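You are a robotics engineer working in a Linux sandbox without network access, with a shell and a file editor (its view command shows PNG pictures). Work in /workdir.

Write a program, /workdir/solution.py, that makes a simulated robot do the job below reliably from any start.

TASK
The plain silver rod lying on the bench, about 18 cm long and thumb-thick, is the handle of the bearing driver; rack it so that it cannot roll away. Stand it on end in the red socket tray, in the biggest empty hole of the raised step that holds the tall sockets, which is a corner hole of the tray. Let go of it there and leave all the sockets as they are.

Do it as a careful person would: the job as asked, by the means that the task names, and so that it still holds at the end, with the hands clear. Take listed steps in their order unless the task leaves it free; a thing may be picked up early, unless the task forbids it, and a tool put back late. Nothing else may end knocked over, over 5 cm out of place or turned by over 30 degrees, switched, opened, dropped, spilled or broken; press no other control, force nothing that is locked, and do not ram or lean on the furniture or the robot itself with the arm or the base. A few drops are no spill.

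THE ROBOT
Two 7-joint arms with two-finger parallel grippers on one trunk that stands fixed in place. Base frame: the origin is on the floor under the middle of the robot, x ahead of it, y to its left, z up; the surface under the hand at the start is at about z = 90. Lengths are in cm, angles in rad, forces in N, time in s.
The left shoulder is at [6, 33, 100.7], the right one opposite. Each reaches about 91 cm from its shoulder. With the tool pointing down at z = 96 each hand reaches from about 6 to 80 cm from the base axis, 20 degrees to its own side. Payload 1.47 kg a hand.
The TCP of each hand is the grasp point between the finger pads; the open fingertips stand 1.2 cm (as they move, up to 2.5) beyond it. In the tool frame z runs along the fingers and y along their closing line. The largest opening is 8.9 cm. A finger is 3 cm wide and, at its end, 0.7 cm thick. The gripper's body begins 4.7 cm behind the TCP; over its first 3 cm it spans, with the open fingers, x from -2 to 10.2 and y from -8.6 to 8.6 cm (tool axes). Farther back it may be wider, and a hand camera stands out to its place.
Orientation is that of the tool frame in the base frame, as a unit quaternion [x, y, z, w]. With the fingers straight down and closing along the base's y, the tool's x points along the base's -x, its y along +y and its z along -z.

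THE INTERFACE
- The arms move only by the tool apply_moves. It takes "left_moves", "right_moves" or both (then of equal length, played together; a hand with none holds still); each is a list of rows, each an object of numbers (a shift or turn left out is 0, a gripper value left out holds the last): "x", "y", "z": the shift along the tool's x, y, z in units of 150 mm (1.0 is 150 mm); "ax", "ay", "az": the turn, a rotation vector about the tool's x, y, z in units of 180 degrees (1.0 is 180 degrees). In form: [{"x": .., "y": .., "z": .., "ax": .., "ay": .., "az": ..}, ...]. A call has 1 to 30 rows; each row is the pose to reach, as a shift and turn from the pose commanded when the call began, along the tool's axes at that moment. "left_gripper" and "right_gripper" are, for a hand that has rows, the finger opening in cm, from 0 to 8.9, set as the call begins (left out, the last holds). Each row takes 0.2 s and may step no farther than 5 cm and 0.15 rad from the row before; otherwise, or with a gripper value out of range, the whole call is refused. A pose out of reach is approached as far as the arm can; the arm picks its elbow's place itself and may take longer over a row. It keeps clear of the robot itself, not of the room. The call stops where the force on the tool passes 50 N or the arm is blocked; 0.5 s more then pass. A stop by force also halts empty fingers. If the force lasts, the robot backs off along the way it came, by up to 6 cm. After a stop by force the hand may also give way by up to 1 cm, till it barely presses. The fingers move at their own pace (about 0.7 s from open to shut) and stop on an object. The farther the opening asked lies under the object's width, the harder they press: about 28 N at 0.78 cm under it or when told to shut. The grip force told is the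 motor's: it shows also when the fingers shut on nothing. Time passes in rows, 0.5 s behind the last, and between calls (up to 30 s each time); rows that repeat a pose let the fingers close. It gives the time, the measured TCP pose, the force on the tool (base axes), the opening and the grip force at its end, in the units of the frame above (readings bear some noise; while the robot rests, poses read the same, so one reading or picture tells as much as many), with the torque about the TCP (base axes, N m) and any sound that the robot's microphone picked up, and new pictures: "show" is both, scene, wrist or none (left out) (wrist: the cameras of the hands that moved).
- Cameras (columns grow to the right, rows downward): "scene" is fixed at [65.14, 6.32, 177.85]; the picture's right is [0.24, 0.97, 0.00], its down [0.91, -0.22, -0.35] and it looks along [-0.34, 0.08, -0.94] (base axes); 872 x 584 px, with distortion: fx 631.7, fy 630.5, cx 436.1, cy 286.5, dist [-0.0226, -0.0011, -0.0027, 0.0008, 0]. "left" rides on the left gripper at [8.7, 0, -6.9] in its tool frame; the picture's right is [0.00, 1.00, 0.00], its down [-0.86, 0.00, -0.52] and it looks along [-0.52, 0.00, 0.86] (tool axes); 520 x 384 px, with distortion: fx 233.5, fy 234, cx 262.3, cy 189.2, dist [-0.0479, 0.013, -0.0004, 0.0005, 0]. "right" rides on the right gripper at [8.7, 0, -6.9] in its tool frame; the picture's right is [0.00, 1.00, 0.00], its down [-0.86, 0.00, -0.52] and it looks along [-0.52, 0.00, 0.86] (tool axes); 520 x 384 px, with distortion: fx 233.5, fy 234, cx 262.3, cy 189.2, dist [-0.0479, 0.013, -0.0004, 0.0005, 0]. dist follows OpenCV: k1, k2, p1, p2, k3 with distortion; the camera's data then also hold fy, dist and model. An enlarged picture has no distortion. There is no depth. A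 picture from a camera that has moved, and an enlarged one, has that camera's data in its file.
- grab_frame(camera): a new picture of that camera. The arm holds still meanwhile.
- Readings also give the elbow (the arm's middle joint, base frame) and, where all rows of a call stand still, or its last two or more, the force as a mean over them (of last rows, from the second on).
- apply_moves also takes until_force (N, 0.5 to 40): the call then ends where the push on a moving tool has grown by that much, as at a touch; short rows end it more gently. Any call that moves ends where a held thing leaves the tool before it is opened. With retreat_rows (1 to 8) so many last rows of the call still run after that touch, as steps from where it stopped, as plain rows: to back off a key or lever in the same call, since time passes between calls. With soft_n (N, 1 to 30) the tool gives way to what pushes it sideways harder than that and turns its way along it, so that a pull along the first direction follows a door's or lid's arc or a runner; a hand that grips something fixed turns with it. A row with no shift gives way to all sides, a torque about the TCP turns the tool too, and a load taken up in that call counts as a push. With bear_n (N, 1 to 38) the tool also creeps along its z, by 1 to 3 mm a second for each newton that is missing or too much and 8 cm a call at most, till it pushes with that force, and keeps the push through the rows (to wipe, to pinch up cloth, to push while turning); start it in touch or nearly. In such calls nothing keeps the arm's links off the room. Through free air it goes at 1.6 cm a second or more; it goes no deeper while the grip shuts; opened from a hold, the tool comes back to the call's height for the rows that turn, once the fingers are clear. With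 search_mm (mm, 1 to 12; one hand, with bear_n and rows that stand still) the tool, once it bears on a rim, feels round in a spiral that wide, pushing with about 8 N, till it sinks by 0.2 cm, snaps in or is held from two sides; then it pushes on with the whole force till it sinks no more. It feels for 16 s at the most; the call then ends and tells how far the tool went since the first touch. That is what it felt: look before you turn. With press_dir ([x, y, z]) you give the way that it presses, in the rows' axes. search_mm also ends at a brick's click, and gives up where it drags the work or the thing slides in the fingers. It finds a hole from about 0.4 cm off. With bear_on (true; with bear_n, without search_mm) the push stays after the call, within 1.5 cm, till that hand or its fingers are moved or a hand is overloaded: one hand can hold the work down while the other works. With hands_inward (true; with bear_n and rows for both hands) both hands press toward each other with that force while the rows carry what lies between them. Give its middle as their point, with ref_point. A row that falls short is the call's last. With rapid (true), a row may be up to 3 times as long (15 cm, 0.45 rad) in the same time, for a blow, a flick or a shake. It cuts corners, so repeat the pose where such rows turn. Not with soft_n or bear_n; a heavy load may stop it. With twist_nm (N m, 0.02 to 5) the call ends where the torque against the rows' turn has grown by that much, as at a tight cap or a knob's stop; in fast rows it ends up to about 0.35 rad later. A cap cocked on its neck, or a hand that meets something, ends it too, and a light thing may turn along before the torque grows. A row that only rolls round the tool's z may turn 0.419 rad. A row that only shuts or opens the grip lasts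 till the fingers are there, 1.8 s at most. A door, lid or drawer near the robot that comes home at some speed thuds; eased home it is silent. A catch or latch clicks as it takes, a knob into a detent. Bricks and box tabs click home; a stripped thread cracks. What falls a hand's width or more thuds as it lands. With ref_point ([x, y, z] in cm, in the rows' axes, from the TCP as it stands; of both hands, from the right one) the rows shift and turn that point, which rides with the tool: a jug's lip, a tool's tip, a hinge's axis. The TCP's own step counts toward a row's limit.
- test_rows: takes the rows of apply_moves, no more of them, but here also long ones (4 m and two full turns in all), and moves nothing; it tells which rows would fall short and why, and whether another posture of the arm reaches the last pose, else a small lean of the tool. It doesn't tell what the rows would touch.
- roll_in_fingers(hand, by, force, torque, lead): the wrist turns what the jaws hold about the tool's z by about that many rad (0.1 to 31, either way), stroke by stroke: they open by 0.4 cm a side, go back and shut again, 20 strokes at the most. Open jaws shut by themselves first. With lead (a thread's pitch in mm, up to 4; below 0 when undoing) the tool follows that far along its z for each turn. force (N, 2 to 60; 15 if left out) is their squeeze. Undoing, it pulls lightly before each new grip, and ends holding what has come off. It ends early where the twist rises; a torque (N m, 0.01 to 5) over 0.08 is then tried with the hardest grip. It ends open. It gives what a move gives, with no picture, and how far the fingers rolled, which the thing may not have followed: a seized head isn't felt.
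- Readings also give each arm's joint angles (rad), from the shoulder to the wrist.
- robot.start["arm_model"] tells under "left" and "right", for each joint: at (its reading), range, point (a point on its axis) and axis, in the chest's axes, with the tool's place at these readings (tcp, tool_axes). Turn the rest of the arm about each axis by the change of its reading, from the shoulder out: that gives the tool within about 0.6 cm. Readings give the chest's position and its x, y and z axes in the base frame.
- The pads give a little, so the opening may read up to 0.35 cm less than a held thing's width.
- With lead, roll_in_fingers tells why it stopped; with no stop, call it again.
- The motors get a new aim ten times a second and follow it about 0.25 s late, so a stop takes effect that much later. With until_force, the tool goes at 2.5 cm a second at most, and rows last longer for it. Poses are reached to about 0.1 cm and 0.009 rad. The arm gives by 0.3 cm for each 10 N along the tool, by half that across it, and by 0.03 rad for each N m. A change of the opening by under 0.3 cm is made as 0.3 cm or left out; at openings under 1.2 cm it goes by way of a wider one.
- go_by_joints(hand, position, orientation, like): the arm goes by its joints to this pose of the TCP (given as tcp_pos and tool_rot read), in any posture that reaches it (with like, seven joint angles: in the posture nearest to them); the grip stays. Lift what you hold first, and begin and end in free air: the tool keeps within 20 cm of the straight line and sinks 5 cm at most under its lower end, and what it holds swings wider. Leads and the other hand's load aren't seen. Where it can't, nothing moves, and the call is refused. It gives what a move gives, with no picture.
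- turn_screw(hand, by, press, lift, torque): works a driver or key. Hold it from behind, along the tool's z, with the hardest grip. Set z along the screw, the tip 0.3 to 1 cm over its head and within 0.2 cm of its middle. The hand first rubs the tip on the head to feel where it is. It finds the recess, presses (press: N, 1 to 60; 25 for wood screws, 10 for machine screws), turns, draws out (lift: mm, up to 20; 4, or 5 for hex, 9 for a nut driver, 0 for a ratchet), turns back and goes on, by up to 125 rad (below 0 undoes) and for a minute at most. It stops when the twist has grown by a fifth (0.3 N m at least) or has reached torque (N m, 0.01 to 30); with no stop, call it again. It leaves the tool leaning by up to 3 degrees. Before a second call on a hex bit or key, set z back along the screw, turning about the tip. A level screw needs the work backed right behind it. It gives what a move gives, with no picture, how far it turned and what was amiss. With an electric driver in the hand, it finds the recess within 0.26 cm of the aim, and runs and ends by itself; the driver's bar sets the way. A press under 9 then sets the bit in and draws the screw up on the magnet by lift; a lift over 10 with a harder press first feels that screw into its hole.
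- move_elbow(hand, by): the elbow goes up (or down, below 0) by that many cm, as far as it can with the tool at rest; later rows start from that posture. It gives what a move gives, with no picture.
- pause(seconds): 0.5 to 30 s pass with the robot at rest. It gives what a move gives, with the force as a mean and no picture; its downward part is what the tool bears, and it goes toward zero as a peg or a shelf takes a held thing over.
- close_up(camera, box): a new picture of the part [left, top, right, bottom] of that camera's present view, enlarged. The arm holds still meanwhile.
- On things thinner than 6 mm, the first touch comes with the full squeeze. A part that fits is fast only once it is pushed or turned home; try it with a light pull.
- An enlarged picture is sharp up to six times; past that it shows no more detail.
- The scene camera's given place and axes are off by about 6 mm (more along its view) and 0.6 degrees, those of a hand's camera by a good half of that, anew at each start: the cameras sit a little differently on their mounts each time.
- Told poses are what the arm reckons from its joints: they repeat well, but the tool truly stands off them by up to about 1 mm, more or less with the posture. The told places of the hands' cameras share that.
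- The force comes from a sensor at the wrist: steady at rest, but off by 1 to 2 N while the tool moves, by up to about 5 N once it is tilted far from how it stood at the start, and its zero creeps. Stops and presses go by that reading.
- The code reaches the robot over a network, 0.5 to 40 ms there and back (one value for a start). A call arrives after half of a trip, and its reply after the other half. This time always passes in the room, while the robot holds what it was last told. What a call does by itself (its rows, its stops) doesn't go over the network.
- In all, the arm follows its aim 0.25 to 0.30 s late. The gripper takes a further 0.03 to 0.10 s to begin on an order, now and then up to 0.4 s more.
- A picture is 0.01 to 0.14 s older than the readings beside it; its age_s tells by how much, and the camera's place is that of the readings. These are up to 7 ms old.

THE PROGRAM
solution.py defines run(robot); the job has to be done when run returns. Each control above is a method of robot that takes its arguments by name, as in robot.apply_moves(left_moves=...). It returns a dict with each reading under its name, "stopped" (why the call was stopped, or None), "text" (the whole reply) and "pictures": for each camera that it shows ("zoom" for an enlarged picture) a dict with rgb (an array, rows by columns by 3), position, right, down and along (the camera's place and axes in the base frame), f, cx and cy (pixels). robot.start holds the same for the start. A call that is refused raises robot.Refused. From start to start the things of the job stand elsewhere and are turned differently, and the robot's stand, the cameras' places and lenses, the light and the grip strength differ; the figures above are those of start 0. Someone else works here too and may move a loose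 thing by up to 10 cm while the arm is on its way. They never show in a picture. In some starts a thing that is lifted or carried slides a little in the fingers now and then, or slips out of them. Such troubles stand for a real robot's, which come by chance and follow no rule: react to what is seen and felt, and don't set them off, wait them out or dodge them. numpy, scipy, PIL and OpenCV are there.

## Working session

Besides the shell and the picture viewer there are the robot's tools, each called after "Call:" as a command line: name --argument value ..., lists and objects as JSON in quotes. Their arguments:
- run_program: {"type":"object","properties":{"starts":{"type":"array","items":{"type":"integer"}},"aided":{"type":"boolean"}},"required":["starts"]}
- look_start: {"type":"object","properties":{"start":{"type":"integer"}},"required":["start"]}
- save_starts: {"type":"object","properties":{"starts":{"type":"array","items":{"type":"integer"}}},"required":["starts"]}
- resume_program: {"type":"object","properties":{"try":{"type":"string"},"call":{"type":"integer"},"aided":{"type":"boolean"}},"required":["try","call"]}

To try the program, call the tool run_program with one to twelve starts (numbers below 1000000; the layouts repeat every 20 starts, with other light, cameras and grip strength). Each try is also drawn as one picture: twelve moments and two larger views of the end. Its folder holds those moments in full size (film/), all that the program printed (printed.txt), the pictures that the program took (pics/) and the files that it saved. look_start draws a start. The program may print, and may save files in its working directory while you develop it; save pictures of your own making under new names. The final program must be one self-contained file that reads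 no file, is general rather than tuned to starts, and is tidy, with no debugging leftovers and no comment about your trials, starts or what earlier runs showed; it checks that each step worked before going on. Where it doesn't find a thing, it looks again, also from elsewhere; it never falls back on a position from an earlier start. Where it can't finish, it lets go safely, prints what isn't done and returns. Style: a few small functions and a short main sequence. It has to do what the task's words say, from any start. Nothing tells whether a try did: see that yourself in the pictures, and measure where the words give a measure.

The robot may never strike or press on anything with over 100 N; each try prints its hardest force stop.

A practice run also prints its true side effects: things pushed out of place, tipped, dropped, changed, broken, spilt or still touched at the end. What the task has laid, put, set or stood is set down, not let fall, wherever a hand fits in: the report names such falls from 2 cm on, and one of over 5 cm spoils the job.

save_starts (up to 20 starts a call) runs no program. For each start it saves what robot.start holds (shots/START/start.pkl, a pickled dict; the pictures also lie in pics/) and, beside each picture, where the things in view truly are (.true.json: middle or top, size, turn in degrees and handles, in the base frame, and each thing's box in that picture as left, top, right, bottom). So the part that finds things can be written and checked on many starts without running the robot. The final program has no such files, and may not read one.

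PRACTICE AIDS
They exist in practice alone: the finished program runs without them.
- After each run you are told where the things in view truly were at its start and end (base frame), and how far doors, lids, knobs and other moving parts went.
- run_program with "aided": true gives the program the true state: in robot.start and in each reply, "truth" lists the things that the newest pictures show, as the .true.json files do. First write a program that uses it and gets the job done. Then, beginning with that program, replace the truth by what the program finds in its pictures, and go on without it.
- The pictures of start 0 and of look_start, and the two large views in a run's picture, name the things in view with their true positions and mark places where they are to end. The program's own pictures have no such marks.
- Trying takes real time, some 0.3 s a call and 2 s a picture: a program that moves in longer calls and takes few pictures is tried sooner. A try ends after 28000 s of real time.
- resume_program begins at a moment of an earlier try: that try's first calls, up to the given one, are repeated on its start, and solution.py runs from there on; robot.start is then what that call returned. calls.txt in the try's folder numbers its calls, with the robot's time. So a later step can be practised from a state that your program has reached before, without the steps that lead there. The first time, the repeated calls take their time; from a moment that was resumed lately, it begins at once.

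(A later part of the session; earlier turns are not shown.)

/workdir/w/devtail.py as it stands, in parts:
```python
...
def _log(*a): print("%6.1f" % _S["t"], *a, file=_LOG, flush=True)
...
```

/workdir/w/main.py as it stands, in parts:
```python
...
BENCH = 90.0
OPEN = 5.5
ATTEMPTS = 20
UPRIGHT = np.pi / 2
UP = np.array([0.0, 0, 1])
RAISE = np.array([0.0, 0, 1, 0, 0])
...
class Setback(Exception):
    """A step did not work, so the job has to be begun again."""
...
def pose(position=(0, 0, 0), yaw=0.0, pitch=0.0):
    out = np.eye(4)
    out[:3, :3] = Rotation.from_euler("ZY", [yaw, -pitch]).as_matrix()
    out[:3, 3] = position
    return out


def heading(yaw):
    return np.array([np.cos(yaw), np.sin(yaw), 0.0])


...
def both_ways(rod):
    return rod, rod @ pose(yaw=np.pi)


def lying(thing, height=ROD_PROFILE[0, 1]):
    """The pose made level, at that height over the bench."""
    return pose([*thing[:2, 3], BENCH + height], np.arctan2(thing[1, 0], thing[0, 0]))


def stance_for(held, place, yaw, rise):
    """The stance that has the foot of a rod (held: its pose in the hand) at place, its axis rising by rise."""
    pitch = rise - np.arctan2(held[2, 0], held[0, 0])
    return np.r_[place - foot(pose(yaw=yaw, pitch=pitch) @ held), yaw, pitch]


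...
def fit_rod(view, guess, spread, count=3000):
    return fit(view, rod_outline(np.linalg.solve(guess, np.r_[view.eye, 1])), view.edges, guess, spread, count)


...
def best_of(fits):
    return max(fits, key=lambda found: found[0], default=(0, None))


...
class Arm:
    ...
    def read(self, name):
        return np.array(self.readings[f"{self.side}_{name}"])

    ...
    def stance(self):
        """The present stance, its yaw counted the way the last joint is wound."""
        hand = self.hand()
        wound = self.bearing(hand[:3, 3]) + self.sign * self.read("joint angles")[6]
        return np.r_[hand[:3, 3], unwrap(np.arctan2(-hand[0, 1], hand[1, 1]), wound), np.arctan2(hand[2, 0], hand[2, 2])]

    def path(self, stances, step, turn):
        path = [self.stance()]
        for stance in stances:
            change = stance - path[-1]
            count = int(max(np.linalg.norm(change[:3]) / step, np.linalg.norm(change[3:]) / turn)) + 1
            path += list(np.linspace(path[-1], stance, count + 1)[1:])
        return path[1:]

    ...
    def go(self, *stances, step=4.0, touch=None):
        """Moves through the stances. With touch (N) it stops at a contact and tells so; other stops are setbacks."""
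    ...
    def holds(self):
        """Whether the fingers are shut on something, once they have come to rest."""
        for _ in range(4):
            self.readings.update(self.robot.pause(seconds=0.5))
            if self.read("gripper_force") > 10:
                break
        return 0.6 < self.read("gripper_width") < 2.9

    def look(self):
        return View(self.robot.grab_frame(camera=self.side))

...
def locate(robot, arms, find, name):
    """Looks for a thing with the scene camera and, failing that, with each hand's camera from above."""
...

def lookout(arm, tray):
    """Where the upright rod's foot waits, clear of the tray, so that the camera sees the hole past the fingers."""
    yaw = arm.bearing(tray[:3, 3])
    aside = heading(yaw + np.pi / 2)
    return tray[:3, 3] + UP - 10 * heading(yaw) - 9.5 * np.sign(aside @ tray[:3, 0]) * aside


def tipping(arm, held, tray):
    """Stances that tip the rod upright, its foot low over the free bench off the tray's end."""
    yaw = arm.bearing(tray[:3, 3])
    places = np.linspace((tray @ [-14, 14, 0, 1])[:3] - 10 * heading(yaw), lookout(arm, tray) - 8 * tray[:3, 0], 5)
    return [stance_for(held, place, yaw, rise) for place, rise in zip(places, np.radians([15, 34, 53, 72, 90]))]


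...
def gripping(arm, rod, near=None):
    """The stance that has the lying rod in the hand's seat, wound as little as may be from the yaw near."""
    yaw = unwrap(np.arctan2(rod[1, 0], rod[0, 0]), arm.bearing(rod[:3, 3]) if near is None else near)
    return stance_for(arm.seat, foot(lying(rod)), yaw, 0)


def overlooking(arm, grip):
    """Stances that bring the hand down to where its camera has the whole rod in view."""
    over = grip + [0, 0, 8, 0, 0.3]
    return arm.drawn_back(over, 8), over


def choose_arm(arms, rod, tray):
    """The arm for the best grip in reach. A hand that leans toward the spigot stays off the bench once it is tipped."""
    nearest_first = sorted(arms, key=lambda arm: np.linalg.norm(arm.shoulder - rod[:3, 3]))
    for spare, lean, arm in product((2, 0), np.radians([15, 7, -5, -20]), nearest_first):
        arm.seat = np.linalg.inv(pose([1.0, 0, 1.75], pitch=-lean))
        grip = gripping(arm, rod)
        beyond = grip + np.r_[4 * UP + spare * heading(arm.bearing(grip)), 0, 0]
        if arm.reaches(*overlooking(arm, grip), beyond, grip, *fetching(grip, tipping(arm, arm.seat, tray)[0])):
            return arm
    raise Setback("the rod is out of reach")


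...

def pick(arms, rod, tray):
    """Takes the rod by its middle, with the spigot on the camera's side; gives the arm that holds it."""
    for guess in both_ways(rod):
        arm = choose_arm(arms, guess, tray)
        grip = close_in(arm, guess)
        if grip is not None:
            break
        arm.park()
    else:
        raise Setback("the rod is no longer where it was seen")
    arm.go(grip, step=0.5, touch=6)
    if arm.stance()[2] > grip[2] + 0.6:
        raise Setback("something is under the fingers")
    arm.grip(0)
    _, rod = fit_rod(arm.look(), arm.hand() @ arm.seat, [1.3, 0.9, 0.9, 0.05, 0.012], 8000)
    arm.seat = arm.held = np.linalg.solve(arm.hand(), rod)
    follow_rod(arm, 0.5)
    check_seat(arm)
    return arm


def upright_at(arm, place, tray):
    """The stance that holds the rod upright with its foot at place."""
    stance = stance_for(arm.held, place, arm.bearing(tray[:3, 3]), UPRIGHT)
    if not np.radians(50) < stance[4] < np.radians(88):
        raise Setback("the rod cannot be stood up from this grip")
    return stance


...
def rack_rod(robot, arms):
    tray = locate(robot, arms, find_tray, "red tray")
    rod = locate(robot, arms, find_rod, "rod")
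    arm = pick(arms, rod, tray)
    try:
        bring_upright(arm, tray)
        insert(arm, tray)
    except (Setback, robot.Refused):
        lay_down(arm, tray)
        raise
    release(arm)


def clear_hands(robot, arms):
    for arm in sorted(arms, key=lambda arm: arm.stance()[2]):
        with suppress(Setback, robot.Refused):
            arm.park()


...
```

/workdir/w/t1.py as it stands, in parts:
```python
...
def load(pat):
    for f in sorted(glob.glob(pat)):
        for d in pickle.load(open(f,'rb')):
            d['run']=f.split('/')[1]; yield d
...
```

```bash
cd /workdir && cp w/main.py w/main_v1.py && python - <<'E'
s=open('w/main.py').read()
def rep(a,b):
    global s
    assert s.count(a)==1,a
    s=s.replace(a,b)
rep('''def lookout(arm, tray):''','''def free_spot(tray):
    """A place over the open bench, off the tray's near corner."""
    return (tray @ [-14, 14, 0, 1])[:3]


def lookout(arm, tray):''')
rep("np.linspace((tray @ [-14, 14, 0, 1])[:3] - 10 * heading(yaw)","np.linspace(free_spot(tray) - 10 * heading(yaw)")
rep('''def choose_arm(arms, rod, tray):
    """The arm for the best grip in reach. A hand that leans toward the spigot stays off the bench once it is tipped."""
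''','''def choose_arm(arms, rod, tray, along, leans):
    """The arm that reaches a grip that far along the rod, with the first of the leans (degrees) that will do."""
''')
rep("product((2, 0), np.radians([15, 7, -5, -20]), nearest_first)","product((2, 0), np.radians(leans), nearest_first)")
rep("pose([1.0, 0, 1.75], pitch=-lean)","pose([along, 0, 1.75], pitch=-lean)")
rep('''def pick(arms, rod, tray):
    """Takes the rod by its middle, with the spigot on the camera's side; gives the arm that holds it."""
''','''def take(arm, grip):
    arm.go(grip, step=0.5, touch=6)
    if arm.stance()[2] > grip[2] + 0.6:
        raise Setback("something is under the fingers")
    arm.grip(0)


def pick(arms, rod, tray):
    """Takes the rod by its middle and gives the arm that holds it. The hand leans toward the spigot, on its
    camera's side, so that it stays off the bench once the rod is tipped upright."""
''')
rep("arm = choose_arm(arms, guess, tray)","arm = choose_arm(arms, guess, tray, 1, (15, 7, -5, -20))")
rep('''        raise Setback("the rod is no longer where it was seen")
    arm.go(grip, step=0.5, touch=6)
    if arm.stance()[2] > grip[2] + 0.6:
        raise Setback("something is under the fingers")
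    arm.grip(0)
''','''        raise Setback("the rod is no longer where it was seen")
    take(arm, grip)
''')
rep('''def upright_at(''','''def pull_clear(arms, rod, tray):
    """Takes a rod that is hemmed in by its end nearer the free spot, and draws it out lengthwise."""
    outward = free_spot(tray) - rod[:3, 3]

    def end_first(rod):
        return min(both_ways(lying(rod)), key=lambda way: way[:3, 0] @ outward)

    arm = choose_arm(arms, end_first(rod), tray, -6, (-5, -20))
    grip = gripping(arm, end_first(rod))
    arm.go(*overlooking(arm, grip))
    view = arm.look()
    score, rod = best_of(fit_rod(view, lying(way, 3), [3, 3, 2.5, 0.35, 0.12], 16000) for way in both_ways(rod))
    if score < 0.35:
        raise Setback("the rod is not made out from close by")
    grip = gripping(arm, end_first(rod), grip[3])
    arm.go(grip + 5 * RAISE)
    take(arm, grip)
    if arm.holds():
        pull = np.r_[max(outward @ heading(grip[3]), -12) * heading(grip[3]), 0, 0]
        arm.go(grip + RAISE, grip + RAISE + pull, grip + pull, step=0.5, touch=10)


def upright_at(''')
rep('''    arm = pick(arms, rod, tray)
    try:
''','''    try:
        arm = pick(arms, rod, tray)
    except Setback:
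        clear_hands(robot, arms)
        if np.linalg.norm(locate(robot, arms, find_rod, "rod")[:2, 3] - rod[:2, 3]) < 2.5:
            pull_clear(arms, rod, tray)
        raise
    try:
''')
open('w/main.py','w').write(s)
E
cat > w/topple.py <<'E'


# ======== forced topples (development only)
_insert = insert
def insert(arm, tray):
    if not TOPPLES: return _insert(arm, tray)
    x, y, deg = TOPPLES.pop(0); _log("FAULT topple", x, y, deg)
    place = np.r_[(tray @ [x, y, 0, 1])[:2], BENCH + 0.7]; yaw = np.arctan2(tray[1, 0], tray[0, 0]) + np.radians(deg)
    arm.go(stance_for(arm.held, place + 4 * UP, yaw, UPRIGHT), stance_for(arm.held, place, yaw, np.radians(76)), step=2)
    arm.grip(8); arm.go(arm.stance() + np.r_[6 * UP - 6 * heading(yaw), 0, 0]); arm.grip(OPEN)
    raise Setback("forced topple")
E
mk(){ (cat w/main.py w/devtail.py | sed 's/^ATTEMPTS = 20/ATTEMPTS = 12/'; echo "TOPPLES = $1"; cat w/topple.py) > solution.py; }; mk '[(-14.3,0.8,-22),(-13.7,0.8,-47),(-13.7,0.8,0),(-8,0.5,-47)]'; python -m py_compile solution.py
```

```text
(no output)
```

Call:
run_program --starts '[106,108]' --aided true

```text
start 106: the program ran to its end; ended at 343 s after 268 calls; force stops 0; side effects: none; picture: runs/023_start106/film.png
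truly, at the start (base frame, cm): driver handle middle [56.1, -14.4, 91.2], turned 67.0 degrees; red tray back row 1 hole top [72.7, 2.3, 90.4], turned -105.0 degrees; short socket middle [69.3, 4.4, 91.7], turned -111.0 degrees
truly, at the end (base frame, cm): driver handle middle [73.7, -4.3, 91.2], turned 60.0 degrees; red tray back row 1 hole top [72.7, 2.3, 90.4], turned -105.0 degrees; tester hex middle [55.2, -58.9, 95.0], turned to 0.0 degrees (shut 0.0, open 60.0); red peak pointer middle [59.8, -56.7, 94.6], turned to 0.0 degrees (shut 0.0, open 62.0)
truly, parts that move: tester hex turns from 0 (shut) to 60 (open) degrees: 0 at the start, 0 to 0 on the way, 0 at the end; red peak pointer turns from 0 (shut) to 62 (open) degrees: 0 at the start, 0 to 0 on the way, 0 at the end
Setback: forced topple.
Setback: the rod is not to be seen.
Setback: the rod is not to be seen.
Setback: the rod is not to be seen.
Setback: the rod is not to be seen.
Setback: the rod is not to be seen.
Setback: the rod is not to be seen.
Setback: the rod is not to be seen.
Setback: the rod is no longer where it was seen.
Setback: the rod is not to be seen.
Setback: the rod is not to be seen.
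Setback: the rod is not to be seen.
Not done: the rod has not been stood in the red tray.

start 108: the program ran to its end; ended at 402 s after 305 calls; force stops 0; side effects: none; picture: runs/023_start108/film.png
truly, at the start (base frame, cm): driver handle middle [36.0, 3.7, 91.2], turned 4.0 degrees; red tray back row 1 hole top [62.7, 7.3, 90.4], turned -105.0 degrees; short socket middle [63.3, 22.6, 91.8], turned -105.0 degrees; short socket middle [62.5, 20.0, 91.8], turned -109.0 degrees; short socket middle [64.1, 25.4, 91.8], turned -103.0 degrees; short socket middle [61.8, 17.6, 91.8], turned -35.0 degrees; short socket middle [61.0, 15.5, 91.7], turned -139.0 degrees; short socket middle [60.4, 13.4, 91.7], turned -107.0 degrees; socket tray middle [65.4, 23.2, 91.9], turned -105.0 degrees; deep socket middle [66.9, 20.8, 93.5], turned -85.0 degrees; deep socket middle [67.8, 23.5, 93.5], turned -113.0 degrees; deep socket middle [68.6, 26.2, 93.5], turned -83.0 degrees; short socket middle [59.9, 11.4, 91.7], turned -131.0 degrees; deep socket middle [69.4, 28.6, 93.5], turned 65.0 degrees; short socket middle [59.3, 9.4, 91.7], turned -111.0 degrees; deep socket middle [70.2, 30.8, 93.5], turned 25.0 degrees
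truly, at the end (base frame, cm): driver handle middle [66.1, 3.5, 91.2], turned 73.0 degrees; red tray back row 1 hole top [62.7, 7.3, 90.4], turned -105.0 degrees; tester hex middle [45.3, -53.8, 95.0], turned to 0.0 degrees (shut 0.0, open 60.0); red peak pointer middle [49.8, -51.7, 94.6], turned to 0.0 degrees (shut 0.0, open 62.0)
truly, parts that move: tester hex turns from 0 (shut) to 60 (open) degrees: 0 at the start, 0 to 0 on the way, 0 at the end; red peak pointer turns from 0 (shut) to 62 (open) degrees: 0 at the start, 0 to 0 on the way, 0 at the end
Setback: the hand fell short of its aim.
Setback: the rod is not to be seen.
Setback: the rod is not to be seen.
Setback: the rod is not to be seen.
Setback: the rod is not to be seen.
Setback: the rod is not to be seen.
Setback: the rod is not to be seen.
Setback: the rod is not to be seen.
Setback: the rod is not to be seen.
Setback: the rod is not to be seen.
Setback: the rod is not to be seen.
Setback: the rod is not to be seen.
Not done: the rod has not been stood in the red tray.
```

```bash
cd /workdir && for s in 106 108; do awk '/FAULT topple/{p=1} p' runs/023_start$s/log.txt | grep -vE "fit_tray|_gripper': 5.5" | cut -c1-150 | head -22; done; cat > w/lastpics.py <<'E'
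import sys,pickle,numpy as np,cv2
sys.path.insert(0,'w'); import main as m
rows=[]
for f in sys.argv[2:]:
    D=[d for d in pickle.load(open(f'runs/{f}/data.pkl','rb')) if d['where'][0]=='find_rod' and d['call']=='grab_frame']
    ims=[]
    for cam in ('scene','left','right'):
        d=[d for d in D if d['cam']==cam][-1]; im=d['pictures'][cam]['rgb']; ims.append(cv2.resize(im,(int(im.shape[1]*384/im.shape[0]),384)))
    rows.append(np.hstack(ims))
cv2.imwrite(sys.argv[1],np.vstack(rows)[...,::-1])
E
python w/lastpics.py w/lp.png 023_start106 023_start108
```

```text
  42.2 FAULT topple -14.3 0.8 -22
  44.1 #22 right 7 {} [67.98, -12.26, 101.11] F [0.2, 0.0, -2.3] w 2.41 27.5  [68.9, -11.1, 99.7] 
  45.3 #23 right 1 {'right_gripper': 8} [67.98, -12.18, 101.07] F [0.1, -0.2, -0.6] w 7.99 0.0  [73.7, -4.3, 91.2] 
  46.6 #24 right 3 {} [64.34, -17.02, 107.05] F [0.2, 0.1, -0.6] w 7.99 0.0  [73.7, -4.3, 91.2] 
  55.8 PRINT Setback: forced topple.
  60.2 #35 right 16 {} [31.93, -44.95, 120.17] F [-0.6, -0.2, -0.3] w 5.51 0.0  [73.7, -4.3, 91.2] 
  60.2 #36 grab_frame {'camera': 'scene'} ([73.7, -4.3, 91.2], 60.0, 15)
  60.2        search [(1586.67, [77.0, 33.0]), (1572.55, [73.0, 1.0]), (983.95, [73.0, 8.0])]
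  60.2 #37 grab_frame {'camera': 'scene'} ([73.7, -4.3, 91.2], 60.0, 15)
  60.2        search [(0.35, [70.0, -10.0]), (0.18, [51.0, -56.0]), (0.14, [9.0, 25.0])]
  60.2 #38 close_up {'camera': 'scene', 'box': [261, 377, 484, 574]} ([73.7, -4.3, 91.2], 60.0, 15)
  60.2        fit_rod 0.30 [72.19 -8.43 89.45] yaw 59.6 rise 0.0 moved [ 2.   -1.   -1.74]
  60.2        fit_rod 0.29 [72.05 -8.43 89.51] yaw -122.7 rise 0.0 moved [-1.92  0.88 -1.68]
  69.5 #39 left 8 {} [44.85, 17.9, 121.87] F [1.8, 0.6, -2.5] w 5.48 0.0  [73.7, -4.3, 91.2] 
  69.5 #40 grab_frame {'camera': 'left'} ([73.7, -4.3, 91.2], 60.0, 15)
  69.5        search [(0.35, [25.0, 36.0]), (0.34, [24.0, 1.0]), (0.34, [71.0, -9.0])]
  69.5 #41 close_up {'camera': 'left', 'box': [73, 327, 227, 384]} ([73.7, -4.3, 91.2], 60.0, 15)
  69.5        fit_rod 0.37 [24.88 36.12 90.53] yaw 90.9 rise 0.0 moved [ 0.22 -0.38 -0.66]
  69.5        fit_rod 0.22 [25.5  36.7  89.26] yaw -87.8 rise 0.0 moved [-0.8   1.   -1.93]
  69.5 #42 close_up {'camera': 'left', 'box': [295, 327, 452, 384]} ([73.7, -4.3, 91.2], 60.0, 15)
  69.5        fit_rod 0.26 [25.39  0.1  89.3 ] yaw 87.9 rise 0.0 moved [-0.7  -0.89 -1.89]
  69.5        fit_rod 0.37 [ 2.451e+01 -1.000e-02  9.038e+01] yaw -91.6 rise 0.0 moved [ 0.81  0.01 -0.81]
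  43.1 FAULT topple -14.3 0.8 -22
  46.7 #23 left 14 {} [60.69, -5.62, 100.97] F [3.3, 0.9, -1.2] w 2.36 28.0  [61.6, -4.5, 100.1] 
  47.8 #24 left 1 {'left_gripper': 8} [60.77, -5.64, 100.99] F [2.8, 0.8, 0.5] w 8.02 0.1  [66.1, 3.5, 91.2] 
  49.0 #25 left 3 {} [58.93, -7.64, 103.58] F [2.9, 0.5, 0.4] w 8.02 0.1  [66.1, 3.5, 91.2] 
  57.1 PRINT Setback: the hand fell short of its aim.
  63.0 #35 left 17 {} [32.26, 45.07, 119.92] F [0.0, -0.3, 0.1] w 5.47 0.0  [66.1, 3.5, 91.2] 
  63.0 #36 grab_frame {'camera': 'scene'} ([66.1, 3.5, 91.2], 73.0, 3)
  63.0        search [(1392.3, [64.0, 7.0]), (1385.65, [69.0, 38.0]), (1136.44, [65.0, 33.0])]
  63.0 #37 grab_frame {'camera': 'scene'} ([66.1, 3.5, 91.2], 73.0, 3)
  63.0        search [(0.38, [23.0, 62.0]), (0.3, [66.0, 2.0]), (0.28, [32.0, -81.0])]
  63.0 #38 close_up {'camera': 'scene', 'box': [772, 337, 870, 506]} ([66.1, 3.5, 91.2], 73.0, 3)
  63.0        fit_rod 0.26 [21.64 61.1  89.39] yaw 11.1 rise 0.0 moved [-1.53 -1.   -1.8 ]
  63.0        fit_rod 0.29 [22.4  61.32 89.2 ] yaw -168.6 rise 0.0 moved [ 0.74  0.94 -1.99]
  69.7 #39 left 8 {} [44.98, 18.02, 122.04] F [1.8, 1.0, 0.4] w 5.47 0.0  [66.1, 3.5, 91.2] 
  69.7 #40 grab_frame {'camera': 'left'} ([66.1, 3.5, 91.2], 73.0, 3)
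  69.7        search [(0.38, [25.0, 18.0]), (0.19, [30.0, -13.0]), (0.19, [63.0, -3.0])]
  69.7 #41 close_up {'camera': 'left', 'box': [186, 328, 340, 384]} ([66.1, 3.5, 91.2], 73.0, 3)
  69.7        fit_rod 0.39 [25.16 16.15 89.32] yaw 90.4 rise 0.0 moved [-1.45 -0.36 -1.87]
  69.7        fit_rod 0.35 [24.48 17.22 92.99] yaw -89.7 rise 0.0 moved [ 0.38 -0.32  1.8 ]
  74.9 #43 left 9 {} [31.89, 45.02, 120.07] F [-0.3, -0.2, 0.5] w 5.47 0.1  [66.1, 3.5, 91.2] 
  77.0 #44 right 8 {} [44.95, -18.02, 121.98] F [2.2, -1.7, 0.1] w 5.47 0.1  [66.1, 3.5, 91.2] 
  77.0 #45 grab_frame {'camera': 'right'} ([66.1, 3.5, 91.2], 73.0, 3)
```

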